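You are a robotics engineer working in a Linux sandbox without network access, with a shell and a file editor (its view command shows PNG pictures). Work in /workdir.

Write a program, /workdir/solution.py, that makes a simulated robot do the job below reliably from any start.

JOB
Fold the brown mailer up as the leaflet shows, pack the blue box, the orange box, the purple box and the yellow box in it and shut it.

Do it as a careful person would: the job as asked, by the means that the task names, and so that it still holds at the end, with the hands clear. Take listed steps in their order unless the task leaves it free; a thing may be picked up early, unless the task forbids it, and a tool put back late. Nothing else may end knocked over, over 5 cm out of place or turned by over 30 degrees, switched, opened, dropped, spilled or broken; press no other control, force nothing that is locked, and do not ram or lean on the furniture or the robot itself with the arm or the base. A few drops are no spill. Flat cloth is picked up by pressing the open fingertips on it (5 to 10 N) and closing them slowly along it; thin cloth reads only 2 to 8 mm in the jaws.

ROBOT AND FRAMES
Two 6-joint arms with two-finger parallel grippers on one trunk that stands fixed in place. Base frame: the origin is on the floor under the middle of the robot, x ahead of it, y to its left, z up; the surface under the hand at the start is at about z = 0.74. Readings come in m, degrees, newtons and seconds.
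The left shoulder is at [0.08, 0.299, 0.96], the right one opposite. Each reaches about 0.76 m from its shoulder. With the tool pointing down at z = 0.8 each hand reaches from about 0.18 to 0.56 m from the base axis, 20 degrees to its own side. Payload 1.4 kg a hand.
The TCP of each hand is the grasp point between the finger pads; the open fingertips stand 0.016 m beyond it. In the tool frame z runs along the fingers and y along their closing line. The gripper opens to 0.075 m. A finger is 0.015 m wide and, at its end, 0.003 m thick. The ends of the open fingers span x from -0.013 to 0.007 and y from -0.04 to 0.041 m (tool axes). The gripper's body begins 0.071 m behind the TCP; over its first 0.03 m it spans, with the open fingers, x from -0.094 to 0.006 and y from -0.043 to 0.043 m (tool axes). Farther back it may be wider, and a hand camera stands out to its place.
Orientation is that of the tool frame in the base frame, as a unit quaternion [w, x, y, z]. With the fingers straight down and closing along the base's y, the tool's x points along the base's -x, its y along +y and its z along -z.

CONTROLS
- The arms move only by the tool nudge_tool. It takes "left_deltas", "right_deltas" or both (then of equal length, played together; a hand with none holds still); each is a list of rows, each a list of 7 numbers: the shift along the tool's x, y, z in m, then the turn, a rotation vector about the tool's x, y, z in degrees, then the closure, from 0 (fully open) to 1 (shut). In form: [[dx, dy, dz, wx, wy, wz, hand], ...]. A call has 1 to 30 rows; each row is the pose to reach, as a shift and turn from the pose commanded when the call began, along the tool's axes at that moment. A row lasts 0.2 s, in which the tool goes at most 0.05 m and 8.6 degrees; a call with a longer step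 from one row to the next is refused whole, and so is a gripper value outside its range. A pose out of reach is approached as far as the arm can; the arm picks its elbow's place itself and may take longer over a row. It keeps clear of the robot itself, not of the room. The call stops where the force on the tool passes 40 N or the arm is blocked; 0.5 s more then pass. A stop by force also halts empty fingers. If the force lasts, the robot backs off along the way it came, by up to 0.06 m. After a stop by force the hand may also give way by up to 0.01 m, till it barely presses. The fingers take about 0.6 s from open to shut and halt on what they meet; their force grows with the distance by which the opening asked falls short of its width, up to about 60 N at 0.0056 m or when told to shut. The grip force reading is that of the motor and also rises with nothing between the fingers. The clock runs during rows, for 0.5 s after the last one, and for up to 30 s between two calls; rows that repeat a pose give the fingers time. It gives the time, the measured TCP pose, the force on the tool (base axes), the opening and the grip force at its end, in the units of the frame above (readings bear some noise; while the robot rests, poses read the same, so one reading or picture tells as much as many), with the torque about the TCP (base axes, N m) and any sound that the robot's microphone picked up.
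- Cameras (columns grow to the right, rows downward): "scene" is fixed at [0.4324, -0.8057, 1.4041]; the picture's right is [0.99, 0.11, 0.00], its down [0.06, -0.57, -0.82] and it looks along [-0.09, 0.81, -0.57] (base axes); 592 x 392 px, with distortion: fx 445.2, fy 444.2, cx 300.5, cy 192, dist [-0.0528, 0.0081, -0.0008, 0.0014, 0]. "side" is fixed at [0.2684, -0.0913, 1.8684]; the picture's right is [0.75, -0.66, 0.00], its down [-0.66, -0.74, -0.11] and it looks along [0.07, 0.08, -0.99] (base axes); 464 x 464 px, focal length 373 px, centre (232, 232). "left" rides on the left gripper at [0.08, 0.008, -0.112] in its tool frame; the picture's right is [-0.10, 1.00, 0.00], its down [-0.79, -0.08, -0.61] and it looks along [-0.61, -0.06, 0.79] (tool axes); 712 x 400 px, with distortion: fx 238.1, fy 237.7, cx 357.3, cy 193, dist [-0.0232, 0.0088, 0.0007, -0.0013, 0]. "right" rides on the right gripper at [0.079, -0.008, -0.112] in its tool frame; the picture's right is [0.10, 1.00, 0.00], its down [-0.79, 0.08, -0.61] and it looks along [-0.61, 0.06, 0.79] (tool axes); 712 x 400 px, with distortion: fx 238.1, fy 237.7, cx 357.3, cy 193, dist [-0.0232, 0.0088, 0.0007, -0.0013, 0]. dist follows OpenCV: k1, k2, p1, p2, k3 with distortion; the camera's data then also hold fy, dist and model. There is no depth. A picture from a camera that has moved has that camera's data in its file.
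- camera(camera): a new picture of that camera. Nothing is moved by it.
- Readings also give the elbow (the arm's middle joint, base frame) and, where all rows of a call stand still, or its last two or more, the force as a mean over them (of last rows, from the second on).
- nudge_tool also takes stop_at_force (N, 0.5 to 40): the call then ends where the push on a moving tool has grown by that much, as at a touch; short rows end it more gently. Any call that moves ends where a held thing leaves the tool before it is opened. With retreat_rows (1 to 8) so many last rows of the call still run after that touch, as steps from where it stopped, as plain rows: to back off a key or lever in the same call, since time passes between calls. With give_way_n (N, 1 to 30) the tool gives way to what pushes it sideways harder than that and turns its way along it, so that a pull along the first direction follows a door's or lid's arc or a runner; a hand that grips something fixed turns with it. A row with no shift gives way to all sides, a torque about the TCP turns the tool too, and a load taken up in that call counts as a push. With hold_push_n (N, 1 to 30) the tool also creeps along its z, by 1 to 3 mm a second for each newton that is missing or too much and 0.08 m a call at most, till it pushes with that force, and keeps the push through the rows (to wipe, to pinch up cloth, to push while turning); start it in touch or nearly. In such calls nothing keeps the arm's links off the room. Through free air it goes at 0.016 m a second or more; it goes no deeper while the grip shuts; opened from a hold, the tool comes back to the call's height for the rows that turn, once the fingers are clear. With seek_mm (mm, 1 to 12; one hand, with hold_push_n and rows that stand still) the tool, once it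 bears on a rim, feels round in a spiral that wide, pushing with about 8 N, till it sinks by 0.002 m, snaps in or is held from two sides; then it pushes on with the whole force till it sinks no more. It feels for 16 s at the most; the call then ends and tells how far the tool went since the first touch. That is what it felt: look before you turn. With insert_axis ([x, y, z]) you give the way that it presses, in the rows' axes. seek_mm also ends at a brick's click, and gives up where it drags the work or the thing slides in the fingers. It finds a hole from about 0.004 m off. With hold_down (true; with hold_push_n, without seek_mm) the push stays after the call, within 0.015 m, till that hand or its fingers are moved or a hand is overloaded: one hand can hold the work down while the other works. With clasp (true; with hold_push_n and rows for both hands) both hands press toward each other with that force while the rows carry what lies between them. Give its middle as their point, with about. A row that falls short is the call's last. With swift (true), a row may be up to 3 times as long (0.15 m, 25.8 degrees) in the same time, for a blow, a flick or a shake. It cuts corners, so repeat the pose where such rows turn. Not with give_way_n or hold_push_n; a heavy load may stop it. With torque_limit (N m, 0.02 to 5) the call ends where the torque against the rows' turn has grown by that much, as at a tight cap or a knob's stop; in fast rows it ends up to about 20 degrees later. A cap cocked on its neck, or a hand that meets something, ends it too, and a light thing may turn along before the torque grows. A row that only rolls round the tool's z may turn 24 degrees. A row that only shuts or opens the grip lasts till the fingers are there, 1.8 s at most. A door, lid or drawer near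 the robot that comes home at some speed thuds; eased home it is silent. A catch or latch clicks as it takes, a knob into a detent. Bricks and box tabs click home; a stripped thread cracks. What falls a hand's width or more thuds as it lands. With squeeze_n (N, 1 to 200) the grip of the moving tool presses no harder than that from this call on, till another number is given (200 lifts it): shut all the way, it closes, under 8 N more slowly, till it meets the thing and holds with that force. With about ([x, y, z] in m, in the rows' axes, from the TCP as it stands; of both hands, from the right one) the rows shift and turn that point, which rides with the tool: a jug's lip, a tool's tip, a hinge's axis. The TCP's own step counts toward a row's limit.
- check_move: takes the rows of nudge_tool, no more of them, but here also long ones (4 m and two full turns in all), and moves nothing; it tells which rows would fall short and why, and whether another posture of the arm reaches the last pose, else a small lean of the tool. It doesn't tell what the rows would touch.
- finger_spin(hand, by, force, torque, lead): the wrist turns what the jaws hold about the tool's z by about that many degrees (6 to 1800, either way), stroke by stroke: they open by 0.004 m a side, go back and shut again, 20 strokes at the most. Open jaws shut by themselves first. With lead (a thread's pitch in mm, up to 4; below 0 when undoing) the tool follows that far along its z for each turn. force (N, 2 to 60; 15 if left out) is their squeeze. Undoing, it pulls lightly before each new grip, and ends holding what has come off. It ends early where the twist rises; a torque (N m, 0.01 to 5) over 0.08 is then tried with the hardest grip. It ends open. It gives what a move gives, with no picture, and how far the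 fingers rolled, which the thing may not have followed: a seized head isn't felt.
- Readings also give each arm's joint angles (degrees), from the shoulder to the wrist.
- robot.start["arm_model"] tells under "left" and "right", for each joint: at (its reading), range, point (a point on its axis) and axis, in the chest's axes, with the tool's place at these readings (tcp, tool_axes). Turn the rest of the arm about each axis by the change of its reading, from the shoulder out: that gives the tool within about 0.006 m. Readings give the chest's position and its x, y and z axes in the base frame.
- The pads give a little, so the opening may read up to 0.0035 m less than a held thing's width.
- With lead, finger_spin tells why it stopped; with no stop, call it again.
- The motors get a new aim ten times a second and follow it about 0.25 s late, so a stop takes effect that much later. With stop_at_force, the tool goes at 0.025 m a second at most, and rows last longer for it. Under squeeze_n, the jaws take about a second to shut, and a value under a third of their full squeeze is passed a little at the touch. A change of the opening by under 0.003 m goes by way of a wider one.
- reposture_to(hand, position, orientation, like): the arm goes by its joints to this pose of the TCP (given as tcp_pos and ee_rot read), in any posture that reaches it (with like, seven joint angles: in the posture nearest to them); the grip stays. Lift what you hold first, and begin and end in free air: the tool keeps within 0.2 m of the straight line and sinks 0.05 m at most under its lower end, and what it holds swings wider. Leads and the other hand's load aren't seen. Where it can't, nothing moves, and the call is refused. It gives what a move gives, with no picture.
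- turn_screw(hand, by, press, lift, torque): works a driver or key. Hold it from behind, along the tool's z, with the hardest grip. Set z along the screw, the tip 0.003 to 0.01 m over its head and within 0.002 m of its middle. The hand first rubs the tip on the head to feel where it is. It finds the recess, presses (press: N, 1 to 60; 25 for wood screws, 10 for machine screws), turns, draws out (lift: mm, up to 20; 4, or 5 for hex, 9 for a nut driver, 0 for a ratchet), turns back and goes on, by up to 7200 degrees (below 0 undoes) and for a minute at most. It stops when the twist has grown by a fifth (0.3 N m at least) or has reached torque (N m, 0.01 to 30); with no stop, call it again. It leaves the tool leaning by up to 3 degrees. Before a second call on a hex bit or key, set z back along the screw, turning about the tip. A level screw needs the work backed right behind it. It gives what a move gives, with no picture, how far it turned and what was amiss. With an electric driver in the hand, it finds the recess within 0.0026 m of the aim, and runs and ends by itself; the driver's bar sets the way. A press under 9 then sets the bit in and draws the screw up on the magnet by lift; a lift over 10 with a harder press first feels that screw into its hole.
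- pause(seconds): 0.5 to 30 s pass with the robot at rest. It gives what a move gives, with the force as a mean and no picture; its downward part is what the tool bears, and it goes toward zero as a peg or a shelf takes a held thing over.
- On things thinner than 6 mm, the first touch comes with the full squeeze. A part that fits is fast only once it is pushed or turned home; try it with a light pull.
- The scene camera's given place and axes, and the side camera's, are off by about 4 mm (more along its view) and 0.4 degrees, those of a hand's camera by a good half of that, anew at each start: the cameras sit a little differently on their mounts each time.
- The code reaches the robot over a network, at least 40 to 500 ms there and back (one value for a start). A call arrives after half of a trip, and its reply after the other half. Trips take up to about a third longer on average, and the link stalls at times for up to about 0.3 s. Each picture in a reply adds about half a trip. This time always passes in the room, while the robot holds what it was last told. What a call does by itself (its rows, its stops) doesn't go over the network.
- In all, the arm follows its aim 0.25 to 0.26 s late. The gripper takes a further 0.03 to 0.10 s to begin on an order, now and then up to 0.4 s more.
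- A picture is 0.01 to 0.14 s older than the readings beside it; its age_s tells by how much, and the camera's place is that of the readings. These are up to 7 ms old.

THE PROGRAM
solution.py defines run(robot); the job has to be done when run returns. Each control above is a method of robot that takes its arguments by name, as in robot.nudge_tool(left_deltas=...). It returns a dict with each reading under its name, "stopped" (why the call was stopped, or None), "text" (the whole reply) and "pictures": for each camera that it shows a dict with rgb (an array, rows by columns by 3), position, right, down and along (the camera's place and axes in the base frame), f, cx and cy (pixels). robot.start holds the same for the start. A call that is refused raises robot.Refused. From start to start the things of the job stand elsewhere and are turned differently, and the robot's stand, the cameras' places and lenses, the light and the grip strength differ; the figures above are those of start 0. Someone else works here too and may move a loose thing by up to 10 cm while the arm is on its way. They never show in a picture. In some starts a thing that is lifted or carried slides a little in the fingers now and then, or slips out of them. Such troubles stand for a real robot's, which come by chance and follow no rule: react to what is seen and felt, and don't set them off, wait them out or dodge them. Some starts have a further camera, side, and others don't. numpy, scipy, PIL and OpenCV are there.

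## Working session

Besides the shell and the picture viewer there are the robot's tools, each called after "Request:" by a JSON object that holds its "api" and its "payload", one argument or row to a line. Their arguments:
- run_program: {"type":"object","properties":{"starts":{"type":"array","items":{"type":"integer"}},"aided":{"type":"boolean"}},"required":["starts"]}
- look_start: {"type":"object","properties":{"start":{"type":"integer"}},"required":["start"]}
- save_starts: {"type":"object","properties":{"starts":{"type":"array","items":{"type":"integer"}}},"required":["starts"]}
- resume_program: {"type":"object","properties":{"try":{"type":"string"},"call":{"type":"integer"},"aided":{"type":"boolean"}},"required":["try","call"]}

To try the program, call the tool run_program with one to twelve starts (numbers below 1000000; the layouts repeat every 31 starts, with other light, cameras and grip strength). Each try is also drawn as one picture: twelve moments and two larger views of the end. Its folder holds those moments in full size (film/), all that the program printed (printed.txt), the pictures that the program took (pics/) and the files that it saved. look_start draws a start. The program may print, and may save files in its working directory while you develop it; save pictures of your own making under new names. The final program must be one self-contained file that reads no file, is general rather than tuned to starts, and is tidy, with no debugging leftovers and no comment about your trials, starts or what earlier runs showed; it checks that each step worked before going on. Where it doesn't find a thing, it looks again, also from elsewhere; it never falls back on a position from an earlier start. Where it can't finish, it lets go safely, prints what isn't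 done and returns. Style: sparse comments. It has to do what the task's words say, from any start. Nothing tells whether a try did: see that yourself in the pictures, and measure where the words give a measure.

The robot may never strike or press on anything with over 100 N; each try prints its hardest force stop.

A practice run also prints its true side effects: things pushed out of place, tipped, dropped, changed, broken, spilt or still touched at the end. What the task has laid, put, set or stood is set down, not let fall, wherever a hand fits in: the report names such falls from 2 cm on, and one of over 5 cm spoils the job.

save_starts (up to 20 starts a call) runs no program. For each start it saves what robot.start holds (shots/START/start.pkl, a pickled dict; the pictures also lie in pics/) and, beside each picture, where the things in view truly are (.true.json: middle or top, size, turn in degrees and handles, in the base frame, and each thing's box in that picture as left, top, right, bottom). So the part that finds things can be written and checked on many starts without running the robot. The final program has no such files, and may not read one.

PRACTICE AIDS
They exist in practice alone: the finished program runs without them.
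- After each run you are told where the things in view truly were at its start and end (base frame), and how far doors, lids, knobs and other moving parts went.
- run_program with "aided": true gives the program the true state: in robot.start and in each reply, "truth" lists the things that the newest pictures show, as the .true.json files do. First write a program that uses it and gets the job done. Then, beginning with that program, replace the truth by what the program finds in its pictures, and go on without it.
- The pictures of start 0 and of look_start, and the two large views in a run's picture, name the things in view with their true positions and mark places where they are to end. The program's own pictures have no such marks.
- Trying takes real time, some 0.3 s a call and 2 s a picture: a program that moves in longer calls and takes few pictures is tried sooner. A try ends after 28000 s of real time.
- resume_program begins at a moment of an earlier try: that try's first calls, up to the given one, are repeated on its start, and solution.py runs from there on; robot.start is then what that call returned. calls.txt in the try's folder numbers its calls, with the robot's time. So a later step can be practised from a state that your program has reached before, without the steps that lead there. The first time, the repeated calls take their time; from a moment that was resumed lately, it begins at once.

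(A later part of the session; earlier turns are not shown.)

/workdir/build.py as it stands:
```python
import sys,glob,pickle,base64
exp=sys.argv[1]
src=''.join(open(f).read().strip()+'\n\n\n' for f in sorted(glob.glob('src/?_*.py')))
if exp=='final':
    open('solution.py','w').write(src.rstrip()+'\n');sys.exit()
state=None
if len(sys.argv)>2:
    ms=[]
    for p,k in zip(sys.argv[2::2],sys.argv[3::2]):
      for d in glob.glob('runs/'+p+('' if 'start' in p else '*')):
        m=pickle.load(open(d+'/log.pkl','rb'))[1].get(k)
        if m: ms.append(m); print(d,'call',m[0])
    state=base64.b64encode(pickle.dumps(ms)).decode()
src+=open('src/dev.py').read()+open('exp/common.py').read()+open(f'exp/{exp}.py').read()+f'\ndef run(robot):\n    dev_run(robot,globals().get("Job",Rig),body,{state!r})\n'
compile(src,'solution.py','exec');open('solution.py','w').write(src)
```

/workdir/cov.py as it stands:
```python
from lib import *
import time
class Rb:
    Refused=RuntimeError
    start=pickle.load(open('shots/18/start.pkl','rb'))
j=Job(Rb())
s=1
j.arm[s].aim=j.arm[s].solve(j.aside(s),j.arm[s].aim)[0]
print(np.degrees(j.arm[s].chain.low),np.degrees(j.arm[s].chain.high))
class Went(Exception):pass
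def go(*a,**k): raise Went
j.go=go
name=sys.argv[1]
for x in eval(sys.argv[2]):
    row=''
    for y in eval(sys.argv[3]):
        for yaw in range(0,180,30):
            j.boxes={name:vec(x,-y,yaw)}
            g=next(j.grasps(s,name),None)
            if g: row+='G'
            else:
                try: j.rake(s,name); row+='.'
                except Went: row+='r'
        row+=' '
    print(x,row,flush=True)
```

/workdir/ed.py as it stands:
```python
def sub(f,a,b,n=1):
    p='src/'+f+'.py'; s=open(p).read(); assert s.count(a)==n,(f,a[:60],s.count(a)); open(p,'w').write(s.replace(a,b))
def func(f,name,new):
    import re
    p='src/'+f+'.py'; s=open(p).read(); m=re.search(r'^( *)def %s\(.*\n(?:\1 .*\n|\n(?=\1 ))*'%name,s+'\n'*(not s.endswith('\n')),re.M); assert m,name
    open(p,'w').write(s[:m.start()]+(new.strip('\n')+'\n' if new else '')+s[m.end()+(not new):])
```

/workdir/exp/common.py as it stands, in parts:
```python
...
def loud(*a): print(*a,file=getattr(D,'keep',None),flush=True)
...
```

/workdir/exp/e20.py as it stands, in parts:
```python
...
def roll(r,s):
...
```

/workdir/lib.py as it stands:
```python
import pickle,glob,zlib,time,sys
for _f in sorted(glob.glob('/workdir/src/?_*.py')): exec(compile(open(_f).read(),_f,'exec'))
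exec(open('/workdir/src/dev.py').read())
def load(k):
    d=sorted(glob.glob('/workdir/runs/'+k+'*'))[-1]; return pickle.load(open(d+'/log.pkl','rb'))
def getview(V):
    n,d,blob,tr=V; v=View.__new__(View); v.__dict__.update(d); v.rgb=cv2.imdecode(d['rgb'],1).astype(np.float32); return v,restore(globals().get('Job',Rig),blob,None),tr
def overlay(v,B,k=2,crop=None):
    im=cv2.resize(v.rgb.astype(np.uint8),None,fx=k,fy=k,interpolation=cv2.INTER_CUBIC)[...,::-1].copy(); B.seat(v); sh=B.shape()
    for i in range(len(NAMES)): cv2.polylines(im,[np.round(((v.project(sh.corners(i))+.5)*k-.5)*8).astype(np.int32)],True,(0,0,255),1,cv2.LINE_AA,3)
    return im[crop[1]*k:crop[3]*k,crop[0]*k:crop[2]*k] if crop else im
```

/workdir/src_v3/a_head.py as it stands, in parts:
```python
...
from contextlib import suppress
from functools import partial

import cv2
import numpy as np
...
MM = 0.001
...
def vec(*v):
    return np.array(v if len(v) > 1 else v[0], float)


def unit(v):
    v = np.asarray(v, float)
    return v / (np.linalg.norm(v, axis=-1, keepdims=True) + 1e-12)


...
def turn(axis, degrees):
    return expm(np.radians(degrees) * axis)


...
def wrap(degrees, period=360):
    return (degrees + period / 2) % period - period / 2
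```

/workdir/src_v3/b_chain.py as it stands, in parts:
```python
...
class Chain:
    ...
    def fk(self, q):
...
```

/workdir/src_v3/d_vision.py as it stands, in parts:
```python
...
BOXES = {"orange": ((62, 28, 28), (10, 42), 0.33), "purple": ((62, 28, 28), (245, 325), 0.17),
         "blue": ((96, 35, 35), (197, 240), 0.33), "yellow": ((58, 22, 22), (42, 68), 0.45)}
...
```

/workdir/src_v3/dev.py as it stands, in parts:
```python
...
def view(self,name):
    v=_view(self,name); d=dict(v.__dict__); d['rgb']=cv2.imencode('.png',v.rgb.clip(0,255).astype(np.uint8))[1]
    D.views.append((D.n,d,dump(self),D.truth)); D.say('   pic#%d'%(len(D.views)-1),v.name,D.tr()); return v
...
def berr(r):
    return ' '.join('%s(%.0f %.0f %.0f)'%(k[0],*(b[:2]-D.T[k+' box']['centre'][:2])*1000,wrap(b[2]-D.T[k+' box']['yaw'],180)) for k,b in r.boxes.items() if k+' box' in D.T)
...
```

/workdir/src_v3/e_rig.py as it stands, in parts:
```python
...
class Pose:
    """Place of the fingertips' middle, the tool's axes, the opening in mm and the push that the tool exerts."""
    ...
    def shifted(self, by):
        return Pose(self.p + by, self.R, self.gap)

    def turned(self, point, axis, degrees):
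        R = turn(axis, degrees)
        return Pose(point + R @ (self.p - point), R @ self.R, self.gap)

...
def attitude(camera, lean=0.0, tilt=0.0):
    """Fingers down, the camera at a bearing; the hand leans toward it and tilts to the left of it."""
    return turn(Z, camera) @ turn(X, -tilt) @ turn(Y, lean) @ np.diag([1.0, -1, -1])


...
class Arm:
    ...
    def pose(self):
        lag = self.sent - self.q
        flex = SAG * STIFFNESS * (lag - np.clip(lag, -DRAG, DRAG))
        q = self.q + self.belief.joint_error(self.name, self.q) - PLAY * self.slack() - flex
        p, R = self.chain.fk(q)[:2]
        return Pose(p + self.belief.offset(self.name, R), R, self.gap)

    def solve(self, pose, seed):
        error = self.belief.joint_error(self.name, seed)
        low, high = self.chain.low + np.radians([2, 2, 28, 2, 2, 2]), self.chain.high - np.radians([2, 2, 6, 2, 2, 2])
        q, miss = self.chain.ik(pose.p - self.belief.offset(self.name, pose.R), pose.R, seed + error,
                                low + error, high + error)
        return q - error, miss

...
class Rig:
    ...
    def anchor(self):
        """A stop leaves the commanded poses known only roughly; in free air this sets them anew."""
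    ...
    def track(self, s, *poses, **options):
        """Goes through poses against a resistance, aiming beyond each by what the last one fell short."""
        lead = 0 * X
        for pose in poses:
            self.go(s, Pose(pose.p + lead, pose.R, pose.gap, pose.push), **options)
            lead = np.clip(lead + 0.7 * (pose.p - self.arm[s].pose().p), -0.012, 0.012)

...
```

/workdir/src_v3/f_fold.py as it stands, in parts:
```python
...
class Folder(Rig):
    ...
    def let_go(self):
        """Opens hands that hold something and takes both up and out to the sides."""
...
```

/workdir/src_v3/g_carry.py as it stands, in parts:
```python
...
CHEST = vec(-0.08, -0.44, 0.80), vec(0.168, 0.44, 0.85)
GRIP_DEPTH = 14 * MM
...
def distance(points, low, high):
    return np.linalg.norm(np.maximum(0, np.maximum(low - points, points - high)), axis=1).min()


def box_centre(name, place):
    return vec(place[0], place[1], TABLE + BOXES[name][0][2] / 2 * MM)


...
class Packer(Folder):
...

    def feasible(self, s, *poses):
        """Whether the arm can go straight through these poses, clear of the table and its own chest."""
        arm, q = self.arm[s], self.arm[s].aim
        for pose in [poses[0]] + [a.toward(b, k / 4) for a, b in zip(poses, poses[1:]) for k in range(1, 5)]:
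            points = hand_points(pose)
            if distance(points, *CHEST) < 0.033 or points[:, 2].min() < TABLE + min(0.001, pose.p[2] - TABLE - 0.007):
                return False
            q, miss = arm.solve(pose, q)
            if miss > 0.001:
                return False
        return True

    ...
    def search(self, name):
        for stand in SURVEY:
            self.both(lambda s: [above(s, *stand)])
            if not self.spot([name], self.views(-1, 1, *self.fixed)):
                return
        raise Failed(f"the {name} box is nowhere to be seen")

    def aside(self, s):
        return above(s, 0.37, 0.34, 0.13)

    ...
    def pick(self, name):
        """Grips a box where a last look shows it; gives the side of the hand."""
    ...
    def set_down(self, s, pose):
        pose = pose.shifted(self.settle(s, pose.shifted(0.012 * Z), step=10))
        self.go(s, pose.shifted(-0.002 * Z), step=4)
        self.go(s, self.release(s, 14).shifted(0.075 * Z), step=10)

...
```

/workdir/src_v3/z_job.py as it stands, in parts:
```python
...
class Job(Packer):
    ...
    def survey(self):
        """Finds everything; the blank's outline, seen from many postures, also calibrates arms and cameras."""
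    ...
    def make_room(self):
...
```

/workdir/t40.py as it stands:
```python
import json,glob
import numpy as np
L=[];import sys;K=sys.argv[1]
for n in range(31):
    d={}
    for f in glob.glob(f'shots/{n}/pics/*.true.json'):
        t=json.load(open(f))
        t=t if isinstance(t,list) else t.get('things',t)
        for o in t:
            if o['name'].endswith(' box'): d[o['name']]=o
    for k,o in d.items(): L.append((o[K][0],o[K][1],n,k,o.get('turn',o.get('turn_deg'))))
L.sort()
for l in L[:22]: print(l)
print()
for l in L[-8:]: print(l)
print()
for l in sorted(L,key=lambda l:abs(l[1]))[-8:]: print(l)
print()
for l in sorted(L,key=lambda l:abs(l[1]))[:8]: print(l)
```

View /workdir/runs/109_start111/pics/098_scene.png

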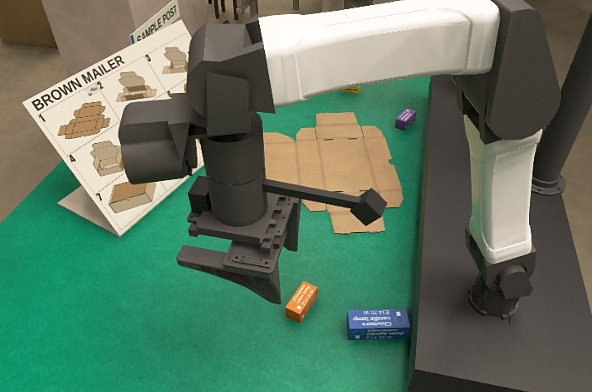

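```bash
cd /workdir && sed -i "s/o.get('turn',o.get('turn_deg'))/o['yaw']/" t40.py && python3 t40.py centre; sed -i 's/range(0,180,30)/range(0,180,10)/' cov.py; for b in purple blue yellow; do echo $b; python3 cov.py $b "[.17,.185,.2,.21,.22,.23]" "[.2,.31]"; done
```

```text
(0.204, -0.248, 4, 'purple box', 33.0)
(0.214, 0.312, 18, 'blue box', 15.0)
(0.244, -0.381, 28, 'yellow box', -63.0)
(0.263, -0.328, 22, 'purple box', -60.0)
(0.267, -0.334, 18, 'purple box', 67.0)
(0.27, -0.422, 3, 'purple box', -116.0)
(0.273, -0.14, 30, 'yellow box', -2.0)
(0.281, -0.169, 10, 'purple box', 47.0)
(0.285, -0.192, 15, 'yellow box', -76.0)
(0.291, 0.474, 15, 'blue box', 106.0)
(0.295, 0.353, 30, 'orange box', -57.0)
(0.302, 0.238, 3, 'orange box', 122.0)
(0.303, -0.332, 12, 'purple box', -47.0)
(0.305, -0.433, 17, 'yellow box', -137.0)
(0.306, -0.275, 2, 'purple box', 67.0)
(0.316, 0.445, 11, 'blue box', -170.0)
(0.32, -0.187, 13, 'yellow box', 55.0)
(0.321, 0.304, 4, 'orange box', 77.0)
(0.323, 0.123, 7, 'orange box', -156.0)
(0.323, 0.246, 28, 'blue box', -15.0)
(0.33, -0.422, 21, 'purple box', -114.0)
(0.333, -0.266, 5, 'yellow box', -62.0)

(0.629, -0.376, 20, 'yellow box', 93.0)
(0.639, 0.275, 9, 'orange box', -24.0)
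(0.661, -0.149, 23, 'yellow box', -161.0)
(0.667, -0.241, 16, 'purple box', -167.0)
(0.673, 0.11, 16, 'orange box', -122.0)
(0.676, 0.428, 14, 'blue box', -152.0)
(0.689, 0.128, 19, 'orange box', 89.0)
(0.708, -0.268, 20, 'purple box', 119.0)

(0.33, -0.422, 21, 'purple box', -114.0)
(0.368, 0.425, 13, 'blue box', 41.0)
(0.676, 0.428, 14, 'blue box', -152.0)
(0.305, -0.433, 17, 'yellow box', -137.0)
(0.464, -0.439, 8, 'yellow box', 135.0)
(0.316, 0.445, 11, 'blue box', -170.0)
(0.291, 0.474, 15, 'blue box', 106.0)
(0.489, 0.507, 14, 'orange box', 141.0)

(0.609, -0.075, 15, 'purple box', -32.0)
(0.376, -0.104, 14, 'purple box', 103.0)
(0.673, 0.11, 16, 'orange box', -122.0)
(0.323, 0.123, 7, 'orange box', -156.0)
(0.459, 0.124, 28, 'orange box', 152.0)
(0.689, 0.128, 19, 'orange box', 89.0)
(0.615, -0.133, 14, 'yellow box', 7.0)
(0.544, 0.139, 12, 'orange box', -26.0)
purple
[-148.  -88.    2.  -88.    2. -118.] [173. 118. 175.  88. 178. 118.]
0.17 .................. .................. 
0.185 GGG.............GG GGG.............GG 
0.2 GGGGG....G....GGGG GGGGG....G....GGGG 
0.21 GGGGGG..GGG..GGGGG GGGGGG..GGG..GGGGG 
0.22 GGGGGGGGGGGGGGGGGG GGGGGGGGGGGGGGGGGG 
0.23 GGGGGGGGGGGGGGGGGG GGGGGGGGGGGGGGGGGG 
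blue
[-148.  -88.    2.  -88.    2. -118.] [173. 118. 175.  88. 178. 118.]
0.17 .................. .................. 
0.185 GGGG...........GGG GGGG...........GGG 
0.2 GGGGGG.......GGGGG GGGGGG.......GGGGG 
0.21 GGGGGGG.....GGGGGG GGGGGGG.....GGGGGG 
0.22 GGGGGGGGrr.GGGGGGG GGGGGGGGrrrGGGGGGG 
0.23 GGGGGGGGGrGGGGGGGG GGGGGGGGGrGGGGGGGG 
yellow
[-148.  -88.    2.  -88.    2. -118.] [173. 118. 175.  88. 178. 118.]
0.17 .................. .................. 
0.185 GGG.............GG GGG.............GG 
0.2 GGGGG....G....GGGG GGGGG....G....GGGG 
0.21 GGGGGGGGGGGGGGGGGG GGGGGGGGGGGGGGGGGG 
0.22 GGGGGGGGGGGGGGGGGG GGGGGGGGGGGGGGGGGG 
0.23 GGGGGGGGGGGGGGGGGG GGGGGGGGGGGGGGGGGG 
```

```bash
cd /workdir && cat > t41.py <<'E'
from ed import *
func('g_carry','rake','''
    def rake(self, s, name):
        """Draws a box that no grasp reaches toward the middle of the arm's range.

        Where no finger gets behind it, one presses on its top and draws it nearly lengthwise, lest it roll."""
        size, centre = vec(BOXES[name][0]) * MM, box_centre(name, self.boxes[name])
        way, axes = unit((vec(0.42, -0.3 * s, 0) - centre) * [1, 1, 0]), turn(Z, self.boxes[name][2])
        behind, along = 0.5 / abs(way @ axes / size).max(), axes[:, 0] * np.copysign(1, way @ axes[:, 0])
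        strokes = [(-(behind + margin) * way, 0.08 * way) for margin in (0.018, 0.008, -0.005)]
        strokes.append((0.25 * size[0] * along, 0.055 * unit(along + 0.6 * way)))
        bearing = np.degrees(np.arctan2(centre[1] + 0.3 * s, centre[0] - 0.06))
        hands = [attitude(180, lean) for lean in (-15, -30, -45)] + [
            attitude(bearing - 90 * s, 0, -s * tilt) for tilt in (30, 50, 60, 68)]
        for spot, stroke, R in [(*stroke, R) for stroke in strokes for R in hands]:
            start = Pose(centre + spot + (size[2] / 2 - GRIP_DEPTH * R[2, 2] ** 2) * Z, R, 0, np.r_[-2 * Z, 0, 0, 0])
            end = Pose(start.p + stroke, R, 0, start.push)
            if self.feasible(s, start.shifted(0.03 * Z), start, end):
                self.go(s, end.shifted(0.05 * Z), start.shifted(0.03 * Z))
                return self.go(s, start, end, end.shifted(0.05 * Z), step=8)
''')
E
python3 t41.py; for b in purple blue; do echo $b; python3 cov.py $b "[.185,.2,.21,.22]" "[.2,.31]"; done
cat > t42.py <<'E'
from lib import *
class Rb:
    Refused=RuntimeError
    start=pickle.load(open('shots/18/start.pkl','rb'))
j=Job(Rb());s=1
j.arm[s].aim=j.arm[s].solve(j.aside(s),j.arm[s].aim)[0]
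for h in [(180,-15,0),(180,-30,0),(180,-45,0),(-90,0,20),(-90,0,30),(-90,0,40),(90,0,-20),(90,0,-30),(90,0,-40),(-90,-15,30),(90,-15,-30)]:
    R=attitude(*h);o=[]
    for y in (.05,.15,.3,.42):
        ok=[x for x in np.arange(.17,.25,.002) if j.feasible(s,Pose(vec(x+.02,-y,.80),R),Pose(vec(x,-y,.78),R),Pose(vec(x,-y,.76),R),Pose(vec(x+.04,-y,.76),R))]
        o.append(round(min(ok),3) if ok else None)
    print(h,*o)
E
python3 t42.py; cat exp/j3.py; cat exp/common.py | head -60
```

```text
purple
[-148.  -88.    2.  -88.    2. -118.] [173. 118. 175.  88. 178. 118.]
0.185 GGG.............GG GGG.............GG 
0.2 GGGGGrr..G.rrrGGGG GGGGGrrr.G.rrrGGGG 
0.21 GGGGGGr.GGGrrGGGGG GGGGGGrrGGGrrGGGGG 
0.22 GGGGGGGGGGGGGGGGGG GGGGGGGGGGGGGGGGGG 
blue
[-148.  -88.    2.  -88.    2. -118.] [173. 118. 175.  88. 178. 118.]
0.185 GGGG...........GGG GGGG...........GGG 
0.2 GGGGGGr....rrGGGGG GGGGGGrr...rrGGGGG 
0.21 GGGGGGG..rrrGGGGGG GGGGGGGrrrrrGGGGGG 
0.22 GGGGGGGGrrrGGGGGGG GGGGGGGGrrrGGGGGGG 
(180, -15, 0) 0.204 0.204 0.204 0.204
(180, -30, 0) 0.204 0.204 0.204 0.204
(180, -45, 0) 0.204 0.204 0.204 0.204
(-90, 0, 20) 0.212 0.212 0.212 0.212
(-90, 0, 30) 0.2 0.2 0.2 0.2
(-90, 0, 40) 0.198 0.198 0.198 0.198
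(90, 0, -20) None 0.212 0.212 0.212
(90, 0, -30) None 0.2 0.2 0.2
(90, 0, -40) 0.248 0.198 0.198 0.198
(-90, -15, 30) 0.21 0.21 0.21 0.21
(90, -15, -30) None 0.21 0.21 0.202
STOP=''
STAGES=['survey','make_room','square_blank','make_handles','raise_walls','fold_ears','roll_sides','fold_lid','pack','shut','withdraw']
def body(r):
    instrument('survey','drag','rake','raise_inner','observe','break_walls','lift_lid','fold_back','carry','fold_front','tuck_ears','square_walls','raise_outer','roll_side','press_side','fold_wing','fold_flap','lower_lid','tuck_flap','press_lid','seat_lid')
    def hook(n,post):
        f=getattr(Job,n)
        def g(self,*a):
            res=f(self,*a); print(D.n,n,post(res,*a),file=D.keep,flush=True); return res
        setattr(Job,n,g)
    def tb(name): return vec(D.T[name+' box']['centre'])
    def inh(res,s,name,g):
        P=r.arm[s].pose(); return '%s seen %s %.0f guess %s true %s'%(name,res[0]*1000,res[1],g*[1000,1000,1],(tb(name)-P.p)@P.R*1000) if D.T else ''
    def low(res,s,name,*a):
        if not D.T: return res
        M=D.T['brown mailer']; return '%s %s yaw %.0f'%(res,(tb(name)-vec(M['centre']))@turn(Z,M['yaw'])*1000,wrap(D.T[name+' box']['yaw']-M['yaw'],180))
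    hook('lower_in',low); hook('let_go',lambda res:str(sys.exc_info()[1])[:70]); hook('search',lambda res,n:n)
    for n in STAGES[getattr(r,'stage',0):]:
        D.out=D.full; getattr(r,n)(); D.out=D.keep; r.stage=STAGES.index(n)+1; D.mark(n)
        if n==STOP: break
def mv(s,*p,**k):
    D.rig.go(s,*p,**k)
def mv2(f,**k):
    D.rig.both(f,**k)
def calib(r):
    if D.n: return
    B=r.belief
    V=[r.view(n,p) for n,p in r.robot.start['pictures'].items()]
    B.x[:3]=locate_blank([v for v in V if v.name in r.fixed])[0]
    for v in V: B.absorb(v)
    for a in [(130,-20,120,-80,0,10),(110,20,70,0,25),(110,30,80,45,18,-18),(90,0,50,-80,10,42),(130,20,60,-45,30)]:
        r.move({s:[r.at(s,*a)] for s in(-1,1)}); D.say(r.look(-1),r.look(1))
    D.say([np.degrees(B[h,'zero']) for h in HANDS],[B[h,'mount']*1000 for h in HANDS])
    D.mark('calib')
def now(n): return D.T['brown mailer '+n]['now'] if D.T else 0
def mute(): D.keep=D.out; D.out=open('full.txt','a')
def loud(*a): print(*a,file=getattr(D,'keep',None),flush=True)
def pin(r,s,u,v,N=18,cam=0,lean=35,gap=65):
    h=lambda w,N=0: r.at(s,u,v,w,cam,lean,0,gap,push=(0,0,-N))
    mv(s,h(40),h(12)); mv(s,h(3),h(6,N),step=4)
def unpin(r,s,up=40):
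    g=r.arm[s].goal; mv(s,g.shifted(0*Z),g.shifted(up*MM*Z),step=15)
def fix(r,o=(.0025,-.0018)):
    if D.T: t=D.T['brown mailer']; r.belief.x[:3]=t['centre'][0]+o[0],t['centre'][1]+o[1],np.radians(t["yaw"]-.2)
def snap(r,name,*who):
    r.move({s:[r.hover(s)] for s in who or(-1,1)}); mute()
    for n in(-1,1,'scene'): r.view(n)
    D.out=D.keep; D.mark(name)
def full():
    D.m0=99; return D.tr()+' '.join('%s%.0f'%kv for kv in sorted(getattr(D,'A0',{}).items()) if abs(kv[1]-LAST.get(kv[0],0))>2 and not LAST.update([kv]))
LAST={}
def boxed(r):
    E=r.belief.expect
    for n in NAMES[1:]:
        if n not in('lid','flap') and n[0]!='wing': E(n,90,2)
def q(f,*a,**k): mute(); f(*a,**k); D.out=D.keep; D.A0={}; D.m0=99; D.say(f.__name__,*a,D.tr())
def rep(r,s):
    if hasattr(D,'log'):
        a=[D.A.get('lr'[s>0]+k,0) for k in 'oti']; c=np.cumsum(a)
        D.say('    ',a,'tip %.1f %.1f'%(103.2+cos(c)@[55,6.9,56.3],1.5+sin(c)@[55,6.9,56.3]),D.log[-1][3][SIDE_NAME[s]+'_finger_force'],'gap %.1f tilt %.0f'%(r.arm[s].gap,s*np.degrees(np.arcsin(r.arm[s].pose().R[2,1]))))
        D.marks[str(D.n)]=(D.n,dump(r))
```

```bash
cd /workdir && cat > exp/m1.py <<'E'
def body(r):
    s=1; r.anchor(); D.keep=D.out; D.out=open('full.txt','w')
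    for h,gap in [((-90,0,30),0),((-90,0,42),0),((180,-30,0),0),((-90,0,30),48),((-90,0,20),48),((180,-12,0),48)]:
        R=attitude(*h)
        r.go(s,Pose(vec(.3,-.15,.82),R,gap),Pose(vec(.25,-.15,.762),R,gap))
        P=r.arm[s].pose(); a=r.arm[s]
        p0,R0=a.chain.fk(a.sent)[:2]
        rows=[[*map(float,R0.T@vec(-.003*(k+1),0,0)),0,0,0,1-gap/75] for k in range(30)]
        t=r.robot.check_move(right_deltas=rows)['text']
        loud(h,gap,p0.round(3),t[:260])
E
grep -n "def \|class " src/dev.py; python3 build.py m1
```

```text
8:class Dev:
9:    def __init__(s, robot):
12:    def take(s,r):
24:    def say(s,*a): print(' '.join(map(str,a)).replace('-0 ','0 ').replace('-0)','0)'),file=s.out,flush=True)
25:    def tr(s):
32:    def __getattr__(s,name):
34:        def call(**kw):
49:    def mark(s,name):
51:def plain(o):
55:def unplain(o):
60:def dump(rig): return zlib.compress(pickle.dumps(plain({k:v for k,v in rig.__dict__.items() if k not in('robot','heard')})))
61:def restore(cls,blob,robot):
65:def nm(n): return {'front':'F','back':'B','lid':'L','flap':'T'}.get(n,n) if isinstance(n,str) else 'lr'[n[1]>0]+''.join(w[0] for w in n[0].split())
66:def est(B): return ' '.join('%s%.0f'%(nm(n),B.angle(n)) for n in NAMES if abs(B.angle(n))>1)
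68:def view(self,name):
73:def at(self,s,u,v,w,camera,lean=0,tilt=0,gap=0,finger=0,push=(0,0,0)):
77:def fit(self,*a):
80:def dev_run(robot,cls,body,state=None):
90:def known():
92:def instrument(*names):
93:    def wrapm(n):
95:        def g(self,*a,**k):
106:def merr(r):
109:def berr(r):
```

```bash
cd /workdir && ls -la solution.py final_v2.py && tail -14 solution.py && sed -n 8,50p src/dev.py && sed -n 80,112p src/dev.py
```

```text
-rw-r--r-- 1 agent agent 88290 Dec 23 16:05 final_v2.py
-rw-r--r-- 1 agent agent 98347 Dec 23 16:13 solution.py
        D.marks[str(D.n)]=(D.n,dump(r))
def body(r):
    s=1; r.anchor(); D.keep=D.out; D.out=open('full.txt','w')
    for h,gap in [((-90,0,30),0),((-90,0,42),0),((180,-30,0),0),((-90,0,30),48),((-90,0,20),48),((180,-12,0),48)]:
        R=attitude(*h)
        r.go(s,Pose(vec(.3,-.15,.82),R,gap),Pose(vec(.25,-.15,.762),R,gap))
        P=r.arm[s].pose(); a=r.arm[s]
        p0,R0=a.chain.fk(a.sent)[:2]
        rows=[[*map(float,R0.T@vec(-.003*(k+1),0,0)),0,0,0,1-gap/75] for k in range(30)]
        t=r.robot.check_move(right_deltas=rows)['text']
        loud(h,gap,p0.round(3),t[:260])

def run(robot):
    dev_run(robot,globals().get("Job",Rig),body,None)
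class Dev:
    def __init__(s, robot):
        s.r=robot; s.start=robot.start; s.Refused=robot.Refused; s.n=0; s.log=[]; s.marks={}; s.rig=None; s.out=open('dev.txt','w'); s.truth=robot.start.get('truth',[]); s.views=[]; s.t0=time.time(); s.T={}; s.m0=99; s.A0={}; s.keep=s.out
        s.take(robot.start)
    def take(s,r):
        s.truth=r.get('truth',[])
        for t in s.truth: s.T[t['name']]=t
        s.A={SHORT[t['name'][13:]]:t['now'] for t in s.truth if 'now' in t}
        M=s.T.get('brown mailer')
        if M and M['tilt']<4:
            ev=turn(Z,M['yaw'])[:,1]
            for t in s.truth:
                k=SHORT.get(t['name'][13:],'')
                if k[1:] in('fe','be','w'):
                    a=vec(t['axis'])*(1 if k[0]=='l' else -1); g=np.degrees(np.arctan2(a[2],a@ev))
                    s.A.setdefault({'fe':'F','be':'B','w':'BL'}[k[1:]],((-g if k[1]=='f' else g)+60)%360-60)
    def say(s,*a): print(' '.join(map(str,a)).replace('-0 ','0 ').replace('-0)','0)'),file=s.out,flush=True)
    def tr(s):
        ch={k:v for k,v in sorted(s.A.items()) if abs(v-s.A0.get(k,0))>1.5}; s.A0.update(ch); o=' '.join('%s%.0f'%kv for kv in ch.items())
        for t in s.truth:
            if t['name']=='brown mailer' and s.rig is not None:
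                m=np.r_[s.rig.local(vec(t["centre"])+BIAS),wrap(t['yaw']-np.degrees(s.rig.belief['pose'][2]))]
                if abs(m-getattr(s,'m0',99)).max()>1.6: s.m0=m; o='M(%.0f %.0f %.0f y%.0f)%s '%(*m,' tilt%s'%t['tilt'] if t.get('tilt') else '')+o
        return o
    def __getattr__(s,name):
        f=getattr(s.r,name)
        def call(**kw):
            r=f(**kw); s.n+=1; s.take(r); known()
            s.log.append((s.n,name,kw,{k:v for k,v in r.items() if k!='pictures'},{k:(a.sent,a.aim) for k,a in s.rig.arm.items()},s.rig.belief.x.copy()))
            if name=='nudge_tool':
                o='%d'%s.n
                for k,a in s.rig.arm.items():
                    a.read(r)
                    if a.name+'_deltas' in kw:
                        P=a.pose(); k2=FING.get(k,0)*-k; g=s.rig.local(a.goal.p+k2*a.goal.R[:,1]*a.goal.gap/2*MM); p=s.rig.local(P.p+k2*P.R[:,1]*P.gap/2*MM); F=s.rig.local(vec(r[a.name+'_contact_force'])*MM)-s.rig.local(0*X)
                        o+=' %s(%.0f %.0f %.1f)e(%.0f %.0f %.0f)F(%.0f %.0f %.0f)g%.0f'%(a.name[0].upper(),*p,*(p-g),*F,a.gap)
                o+=''.join(' MISS%.0f'%(a.miss*1000) for a in s.rig.arm.values() if a.name+'_deltas' in kw and a.miss>.002)
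                ex=[l for l in r['text'].split('\n') if not any(k in l.split(':')[0] for k in KNOWN+('mean force',))]
                s.say(o,s.tr(),*ex)
            return r
        return call
    def mark(s,name):
        s.marks[name]=(s.n,dump(s.rig)); s.say('== mark',name,s.n,'real %.0f'%(time.time()-s.t0))
def dev_run(robot,cls,body,state=None):
    global D
    D=Dev(robot)
    if state:
        D.n,D.rig=min([(n,restore(cls,b,D)) for n,b in pickle.loads(base64.b64decode(state))],key=lambda t:sum(abs(a.q-np.radians(robot.start[a.name+'_joint angles'])[a.chain.used]).sum() for a in t[1].arm.values()))
    else: D.rig=cls(D)
    try: body(D.rig)
    except Exception as e: D.out=D.keep; D.say('EXC',repr(e),[(f.name,f.lineno) for f in traceback.extract_tb(e.__traceback__)][1:])
    D.mark('end'); pickle.dump((D.log,D.marks,D.views),open('log.pkl','wb'))
KN={}
def known():
    for k,v in D.A.items(): KN[k]=v
def instrument(*names):
    def wrapm(n):
        f=getattr(Job,n)
        def g(self,*a,**k):
            out=D.out; D.out=D.full; print('--',n,*a,file=D.full)
            try: res=f(self,*a,**k)
            finally:
                D.out=D.keep; ch={k:v for k,v in sorted(KN.items()) if abs(v-LASTA.get(k,0))>2 and k!='BL'}; LASTA.update(ch)
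                if n!='observe': D.say(D.n,n,*[x*1000 if isinstance(x,np.ndarray) else '%.0f'%x if isinstance(x,float) else x for x in a if not isinstance(x,dict)],merr(self) if n!='park' else '',*['clicks %d'%self.heard.count('click')]*(n in('roll_side','press_side')),' '.join('%s%.0f'%kv for kv in ch.items()))
            if n=='observe': D.say('  |%d#%d %.2f'%(D.n,len(D.views)-1,self.agreement),' '.join('%s%+.0f'%(nm(p),self.belief.angle(p)-KN.get(nm(p),0)) for p in NAMES[1:] if abs(self.belief.angle(p)-KN.get(nm(p),0))>5)); D.marks[str(D.n)]=(D.n,dump(self))
            D.out=out; return res
        setattr(Job,n,g)
    D.full=open('full.txt','a'); globals()['LASTA']={}
    for n in names: wrapm(n)
def merr(r):
    t=D.T.get('brown mailer')
    return 'M(%.0f %.0f %.0f)'%(*r.local(vec(t['centre']))[:2],wrap(t['yaw']-np.degrees(r.belief['pose'][2]))) if t else ''
def berr(r):
    return ' '.join('%s(%.0f %.0f %.0f)'%(k[0],*(b[:2]-D.T[k+' box']['centre'][:2])*1000,wrap(b[2]-D.T[k+' box']['yaw'],180)) for k,b in r.boxes.items() if k+' box' in D.T)
Arm.unsure=True
```

Request:
{"api": "run_program", "payload": {
  "starts": [23],
  "aided": true
}}

```text
start 23: the program ran to its end; ended at 25 s after 14 calls; force stops 0; side effects: none; picture: runs/110_start23/film.png
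truly, at the start (base frame, m): brown mailer middle [0.471, 0.045, 0.741], turned -92.0 degrees; blue box middle [0.462, 0.346, 0.757], turned -92.0 degrees; brown mailer inside top [0.475, 0.044, 0.743], turned -92.0 degrees; orange box middle [0.62, 0.262, 0.754], turned 72.0 degrees; purple box middle [0.554, -0.219, 0.754], turned -12.0 degrees; yellow box middle [0.661, -0.149, 0.751], turned -161.0 degrees; brown mailer left inner wall middle [0.477, 0.237, 0.741], turned to 0.0 degrees (shut 90.0, open 0.0); brown mailer right inner wall middle [0.465, -0.148, 0.741], turned to 0.0 degrees (shut 90.0, open 0.0); brown mailer left front ear middle [0.392, 0.172, 0.741], turned to -0.0 degrees (shut 90.0, open 0.0); brown mailer left wall top middle [0.476, 0.206, 0.741], turned to 0.0 degrees (shut 90.0, open 0.0); brown mailer right wall top middle [0.466, -0.117, 0.741], turned to 0.0 degrees (shut 90.0, open 0.0); brown mailer right front ear middle [0.384, -0.078, 0.741], turned to -0.0 degrees (shut 90.0, open 0.0); brown mailer left outer wall middle [0.475, 0.175, 0.741], turned to -0.0 degrees (shut 90.0, open 0.0)
truly, at the end (base frame, m): brown mailer middle [0.471, 0.045, 0.741], turned -92.0 degrees; blue box middle [0.462, 0.346, 0.757], turned -92.0 degrees; brown mailer inside top [0.475, 0.044, 0.743], turned -92.0 degrees; orange box middle [0.62, 0.262, 0.754], turned 72.0 degrees; purple box middle [0.554, -0.219, 0.754], turned -12.0 degrees; yellow box middle [0.661, -0.149, 0.751], turned -161.0 degrees; brown mailer right front ear middle [0.384, -0.078, 0.741], turned to -0.0 degrees (shut 90.0, open 0.0); brown mailer right inner wall middle [0.465, -0.148, 0.741], turned to 0.0 degrees (shut 90.0, open 0.0); brown mailer right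 wall top middle [0.466, -0.117, 0.741], turned to 0.0 degrees (shut 90.0, open 0.0); brown mailer right outer wall middle [0.467, -0.086, 0.741], turned to -0.0 degrees (shut 90.0, open 0.0); brown mailer front wall middle [0.387, 0.047, 0.741], turned to 0.0 degrees (shut 90.0, open 0.0); brown mailer right back ear middle [0.549, -0.083, 0.741], turned to 0.0 degrees (shut 90.0, open 0.0); brown mailer left front ear middle [0.392, 0.172, 0.741], turned to -0.0 degrees (shut 90.0, open 0.0); brown mailer back wall middle [0.555, 0.042, 0.741], turned to -0.0 degrees (shut 90.0, open 0.0); brown mailer right lid wing middle [0.635, -0.073, 0.741], turned to 0.0 degrees (shut 90.0, open 0.0); brown mailer left outer wall middle [0.475, 0.175, 0.741], turned to -0.0 degrees (shut 90.0, open 0.0)
truly, parts that move: brown mailer left inner wall turns from 90 (shut) to 0 (open) degrees: 0 at the start, 0 to 0 on the way, 0 at the end; brown mailer right inner wall turns from 90 (shut) to 0 (open) degrees: 0 at the start, 0 to 0 on the way, 0 at the end; brown mailer left front ear turns from 90 (shut) to 0 (open) degrees: -0 at the start, -0 to -0 on the way, -0 at the end; brown mailer left wall top turns from 90 (shut) to 0 (open) degrees: 0 at the start, 0 to 0 on the way, 0 at the end; brown mailer right wall top turns from 90 (shut) to 0 (open) degrees: 0 at the start, 0 to 0 on the way, 0 at the end; brown mailer right front ear turns from 90 (shut) to 0 (open) degrees: -0 at the start, -0 to -0 on the way, -0 at the end; brown mailer left outer wall turns from 90 (shut) to 0 (open) degrees: -0 at the start, -0 to -0 on the way, -0 at the end; brown mailer right outer wall turns from 90 (shut) to 0 (open) degrees: -0 at the start, -0 to -0 on the way, -0 at the end
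```

```bash
cd /workdir && cat runs/110_start23/dev.txt
```

```text
(-90, 0, 30) 0 [ 0.2 -0.2  0.8] right hand would fall short: row 30 (row 30: the arm would meet the robot's body; short by 0.003 m and 0.0 degrees; no clear posture reaches the last pose from here; it does with the tool turned by [0.0, 15.0, 0.0] degrees about the base axes)
(-90, 0, 42) 0 [ 0.2 -0.1  0.8] every row is in reach
(180, -30, 0) 0 [ 0.2 -0.1  0.8] every row is in reach
(-90, 0, 30) 48 [ 0.2 -0.2  0.8] right hand would fall short: row 22, 23, 24, 25, 26, 27, 28, 29, 30 (row 22: the arm would meet the robot's body; short by 0.003 m and 0.0 degrees; no clear posture reaches the last pose from here)
(-90, 0, 20) 48 [ 0.2 -0.2  0.8] right hand would fall short: row 21, 22, 23, 24, 25, 26, 27, 28, 29, 30 (row 21: the arm would meet the robot's body; short by 0.006 m and 0.0 degrees; no clear posture reaches the last pose from here)
(180, -12, 0) 48 [ 0.2 -0.1  0.8] right hand would fall short: row 28, 29, 30 (row 28: the arm would meet the robot's body; short by 0.004 m and 0.0 degrees; no clear posture reaches the last pose from here; it does with the tool turned by [0.0, 30.0, 0.0] degrees about the base axes)
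```

```bash
cd /workdir && cat > t41.py <<'E'
from ed import *
sub('g_carry','def feasible(self, s, *poses):','def feasible(self, s, *poses, room=0.033):')
sub('g_carry','distance(points, *CHEST) < 0.033 or','distance(points, *CHEST) < room or')
sub('g_carry','for spot, stroke, R in [(*stroke, R) for stroke in strokes for R in hands]:','for room, (spot, stroke), R in product((0.022, 0.012), strokes, hands):')
sub('g_carry','self.feasible(s, start.shifted(0.03 * Z), start, end):','self.feasible(s, start.shifted(0.03 * Z), start, end, room=room):')
sub('a_head','from functools import partial\n','from functools import partial\nfrom itertools import product\n')
E
python3 t41.py; for b in purple blue yellow; do echo $b; python3 cov.py $b "[.175,.185,.2,.21]" "[.2,.31]" | tail -n +2; done
cat > exp/m2.py <<'E'
CASES=[('purple',.212,67),('blue',.22,90),('purple',.2,110),('blue',.205,75),('purple',.187,90),('blue',.192,100),('yellow',.2,65),('yellow',.186,100)]
def body(r):
    D.keep=D.out; D.out=open('full.txt','w'); r.survey(); r.make_room()
    def tb(n): t=D.T[n+' box']; return '%s yaw %.0f tilt %s'%(t['centre'],t['yaw'],t['tilt'])
    f=Job.rake
    def rake(self,s,n):
        n0=D.n
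        try: f(self,s,n)
        finally: self.view('scene'); self.view(s); loud('   rake',n0,D.n-n0-2,tb(n))
    Job.rake=rake
    for name,x,yaw in CASES:
        try:
            s=r.pick(name); c=box_centre(name,r.boxes[name]); held=r.taken[s]; spot=vec(.275,-s*.28,c[2]); yaw=s*yaw
            for k in (0,180):
                down=held.turned(c,Z,wrap(yaw+k-r.boxes[name][2])).shifted(spot-c)
                if r.feasible(s,held.shifted(.045*Z),down.shifted(.045*Z),down): break
            r.go(s,held.shifted(.045*Z),down.shifted(.045*Z)); r.set_down(s,down)
            n=turn(Z,yaw)[:,1]; n=n*np.sign(n[0]); R=attitude(np.degrees(np.arctan2(-n[1],-n[0])),-25); w=BOXES[name][0][1]/2*MM+.006
            a=Pose(spot+n*(w+.02),R,40); b=Pose(spot+n*(w+(x-.275)/n[0]),R,40)
            r.go(s,a.shifted(.07*Z),a); r.track(s,b,b,step=6); r.go(s,a,r.aside(s))
        except Failed as e: loud('setup',e); r.let_go()
        r.search(name); loud(name,x,yaw,'->',tb(name),berr(r))
        try: r.make_room(); r.view('scene'); r.view(s); loud('   ok',D.n,tb(name))
        except Failed as e: loud('   FAILED',e); return
E
python3 build.py m2
```

```text
purple
0.175 rrrrrrr.....rrrrrr rrrrrrr.....rrrrrr 
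0.185 GGGrrrr.rrrrrrrrGG GGGrrrrrrrrrrrrrGG 
0.2 GGGGGrrrrGrrrrGGGG GGGGGrrrrGrrrrGGGG 
0.21 GGGGGGrrGGGrrGGGGG GGGGGGrrGGGrrGGGGG 
blue
0.175 rrrrrrr.....rrrrrr rrrrrrr.....rrrrrr 
0.185 GGGGrrr..rrrrrrGGG GGGGrrrrrrrrrrrGGG 
0.2 GGGGGGrrrrrrrGGGGG GGGGGGrrrrrrrGGGGG 
0.21 GGGGGGGrrrrrGGGGGG GGGGGGGrrrrrGGGGGG 
yellow
0.175 rrrrrrr....rrrrrrr rrrrrrrr...rrrrrrr 
0.185 GGGrrrrrrrrrrrrrGG GGGrrrrrrrrrrrrrGG 
0.2 GGGGGrrrrGrrrrGGGG GGGGGrrrrGrrrrGGGG 
0.21 GGGGGGGGGGGGGGGGGG GGGGGGGGGGGGGGGGGG 
```

Request:
{"api": "run_program", "payload": {
  "starts": [23,54],
  "aided": true
}}

```text
start 23: the program ran to its end; ended at 206 s after 126 calls; force stops 0; side effects: sm fridge on the floor; sm fridge was dropped, not set down; purple box was let fall 71 cm into its place; picture: runs/111_start23/film.png
truly, at the start (base frame, m): brown mailer middle [0.471, 0.045, 0.741], turned -92.0 degrees; blue box middle [0.462, 0.346, 0.757], turned -92.0 degrees; brown mailer inside top [0.475, 0.044, 0.743], turned -92.0 degrees; orange box middle [0.62, 0.262, 0.754], turned 72.0 degrees; purple box middle [0.554, -0.219, 0.754], turned -12.0 degrees; yellow box middle [0.661, -0.149, 0.751], turned -161.0 degrees; brown mailer left inner wall middle [0.477, 0.237, 0.741], turned to 0.0 degrees (shut 90.0, open 0.0); brown mailer right inner wall middle [0.465, -0.148, 0.741], turned to 0.0 degrees (shut 90.0, open 0.0); brown mailer left front ear middle [0.392, 0.172, 0.741], turned to -0.0 degrees (shut 90.0, open 0.0); brown mailer left wall top middle [0.476, 0.206, 0.741], turned to 0.0 degrees (shut 90.0, open 0.0); brown mailer right wall top middle [0.466, -0.117, 0.741], turned to 0.0 degrees (shut 90.0, open 0.0); brown mailer right front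 ear middle [0.384, -0.078, 0.741], turned to -0.0 degrees (shut 90.0, open 0.0); brown mailer left outer wall middle [0.475, 0.175, 0.741], turned to -0.0 degrees (shut 90.0, open 0.0)
truly, at the end (base frame, m): brown mailer middle [0.471, 0.045, 0.741], turned -92.0 degrees; blue box middle [0.374, 0.444, 0.757], turned 0.0 degrees; brown mailer inside top [0.475, 0.044, 0.743], turned -92.0 degrees; orange box middle [0.497, 0.437, 0.754], turned 150.0 degrees; purple box middle [0.308, -0.313, 0.014], turned -32.0 degrees; yellow box middle [0.484, -0.454, 0.751], turned -151.0 degrees; brown mailer left front ear middle [0.392, 0.172, 0.741], turned to -0.0 degrees (shut 90.0, open 0.0); brown mailer left inner wall middle [0.477, 0.237, 0.741], turned to 0.0 degrees (shut 90.0, open 0.0); brown mailer left wall top middle [0.476, 0.206, 0.741], turned to 0.0 degrees (shut 90.0, open 0.0); brown mailer left outer wall middle [0.475, 0.175, 0.741], turned to -0.0 degrees (shut 90.0, open 0.0); brown mailer right inner wall middle [0.465, -0.148, 0.741], turned to 0.0 degrees (shut 90.0, open 0.0); brown mailer right front ear middle [0.384, -0.078, 0.741], turned to -0.0 degrees (shut 90.0, open 0.0); brown mailer right wall top middle [0.466, -0.117, 0.741], turned to 0.0 degrees (shut 90.0, open 0.0); brown mailer front wall middle [0.387, 0.047, 0.741], turned to 0.0 degrees (shut 90.0, open 0.0); brown mailer right outer wall middle [0.467, -0.086, 0.741], turned to -0.0 degrees (shut 90.0, open 0.0); brown mailer left back ear middle [0.557, 0.167, 0.741], turned to 0.0 degrees (shut 90.0, open 0.0)
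truly, parts that move: brown mailer left inner wall turns from 90 (shut) to 0 (open) degrees: 0 at the start, 0 to 0 on the way, 0 at the end; brown mailer right inner wall turns from 90 (shut) to 0 (open) degrees: 0 at the start, 0 to 0 on the way, 0 at the end; brown mailer left front ear turns from 90 (shut) to 0 (open) degrees: -0 at the start, -0 to -0 on the way, -0 at the end; brown mailer left wall top turns from 90 (shut) to 0 (open) degrees: 0 at the start, 0 to 0 on the way, 0 at the end; brown mailer right wall top turns from 90 (shut) to 0 (open) degrees: 0 at the start, 0 to 0 on the way, 0 at the end; brown mailer right front ear turns from 90 (shut) to 0 (open) degrees: -0 at the start, -0 to -0 on the way, -0 at the end; brown mailer left outer wall turns from 90 (shut) to 0 (open) degrees: -0 at the start, -0 to -0 on the way, -0 at the end; brown mailer left back ear turns from 90 (shut) to 0 (open) degrees: 0 at the start, 0 to 0 on the way, 0 at the end

start 54: the program ran to its end; ended at 207 s after 126 calls; force stops 0; side effects: sm fridge on the floor; sm fridge was dropped, not set down; purple box was let fall 69 cm into its place; picture: runs/111_start54/film.png
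truly, at the start (base frame, m): brown mailer middle [0.471, 0.045, 0.741], turned -92.0 degrees; blue box middle [0.462, 0.346, 0.757], turned -92.0 degrees; brown mailer inside top [0.475, 0.044, 0.743], turned -92.0 degrees; orange box middle [0.62, 0.262, 0.754], turned 72.0 degrees; purple box middle [0.554, -0.219, 0.754], turned -12.0 degrees; yellow box middle [0.661, -0.149, 0.751], turned -161.0 degrees; brown mailer left inner wall middle [0.477, 0.237, 0.741], turned to 0.0 degrees (shut 90.0, open 0.0); brown mailer left wall top middle [0.476, 0.206, 0.741], turned to 0.0 degrees (shut 90.0, open 0.0); brown mailer left front ear middle [0.392, 0.172, 0.741], turned to -0.0 degrees (shut 90.0, open 0.0); brown mailer right inner wall middle [0.465, -0.148, 0.741], turned to 0.0 degrees (shut 90.0, open 0.0)
truly, at the end (base frame, m): brown mailer middle [0.471, 0.045, 0.741], turned -92.0 degrees; blue box middle [0.375, 0.444, 0.757], turned 0.0 degrees; brown mailer inside top [0.475, 0.044, 0.743], turned -92.0 degrees; orange box middle [0.494, 0.439, 0.754], turned 151.0 degrees; purple box middle [0.272, -0.283, 0.014], turned 65.0 degrees; yellow box middle [0.489, -0.456, 0.751], turned -151.0 degrees; brown mailer left front ear middle [0.392, 0.172, 0.741], turned to -0.0 degrees (shut 90.0, open 0.0); brown mailer left inner wall middle [0.477, 0.237, 0.741], turned to 0.0 degrees (shut 90.0, open 0.0); brown mailer left wall top middle [0.476, 0.206, 0.741], turned to 0.0 degrees (shut 90.0, open 0.0); brown mailer left outer wall middle [0.475, 0.175, 0.741], turned to -0.0 degrees (shut 90.0, open 0.0); brown mailer right inner wall middle [0.465, -0.148, 0.741], turned to 0.0 degrees (shut 90.0, open 0.0); brown mailer right front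 ear middle [0.384, -0.078, 0.741], turned to -0.0 degrees (shut 90.0, open 0.0); brown mailer right wall top middle [0.466, -0.117, 0.741], turned to 0.0 degrees (shut 90.0, open 0.0); brown mailer front wall middle [0.387, 0.047, 0.741], turned to 0.0 degrees (shut 90.0, open 0.0); brown mailer right outer wall middle [0.467, -0.086, 0.741], turned to -0.0 degrees (shut 90.0, open 0.0); brown mailer left back ear middle [0.557, 0.167, 0.741], turned to 0.0 degrees (shut 90.0, open 0.0)
truly, parts that move: brown mailer left inner wall turns from 90 (shut) to 0 (open) degrees: 0 at the start, 0 to 0 on the way, 0 at the end; brown mailer left wall top turns from 90 (shut) to 0 (open) degrees: 0 at the start, 0 to 0 on the way, 0 at the end; brown mailer left front ear turns from 90 (shut) to 0 (open) degrees: -0 at the start, -0 to -0 on the way, -0 at the end; brown mailer right inner wall turns from 90 (shut) to 0 (open) degrees: 0 at the start, 0 to 0 on the way, 0 at the end; brown mailer left outer wall turns from 90 (shut) to 0 (open) degrees: -0 at the start, -0 to -0 on the way, -0 at the end; brown mailer left back ear turns from 90 (shut) to 0 (open) degrees: 0 at the start, 0 to 0 on the way, 0 at the end; brown mailer right wall top turns from 90 (shut) to 0 (open) degrees: 0 at the start, 0 to 0 on the way, 0 at the end; brown mailer right front ear turns from 90 (shut) to 0 (open) degrees: -0 at the start, -0 to -0 on the way, -0 at the end
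```

```bash
cd /workdir && cat runs/111_start*/dev.txt
```

```text
EXC Failed('the purple box is nowhere to be seen') [('body', 2024), ('search', 1397)]
== mark end 126 real 219
EXC Failed('the purple box is nowhere to be seen') [('body', 2024), ('search', 1397)]
== mark end 126 real 219
```

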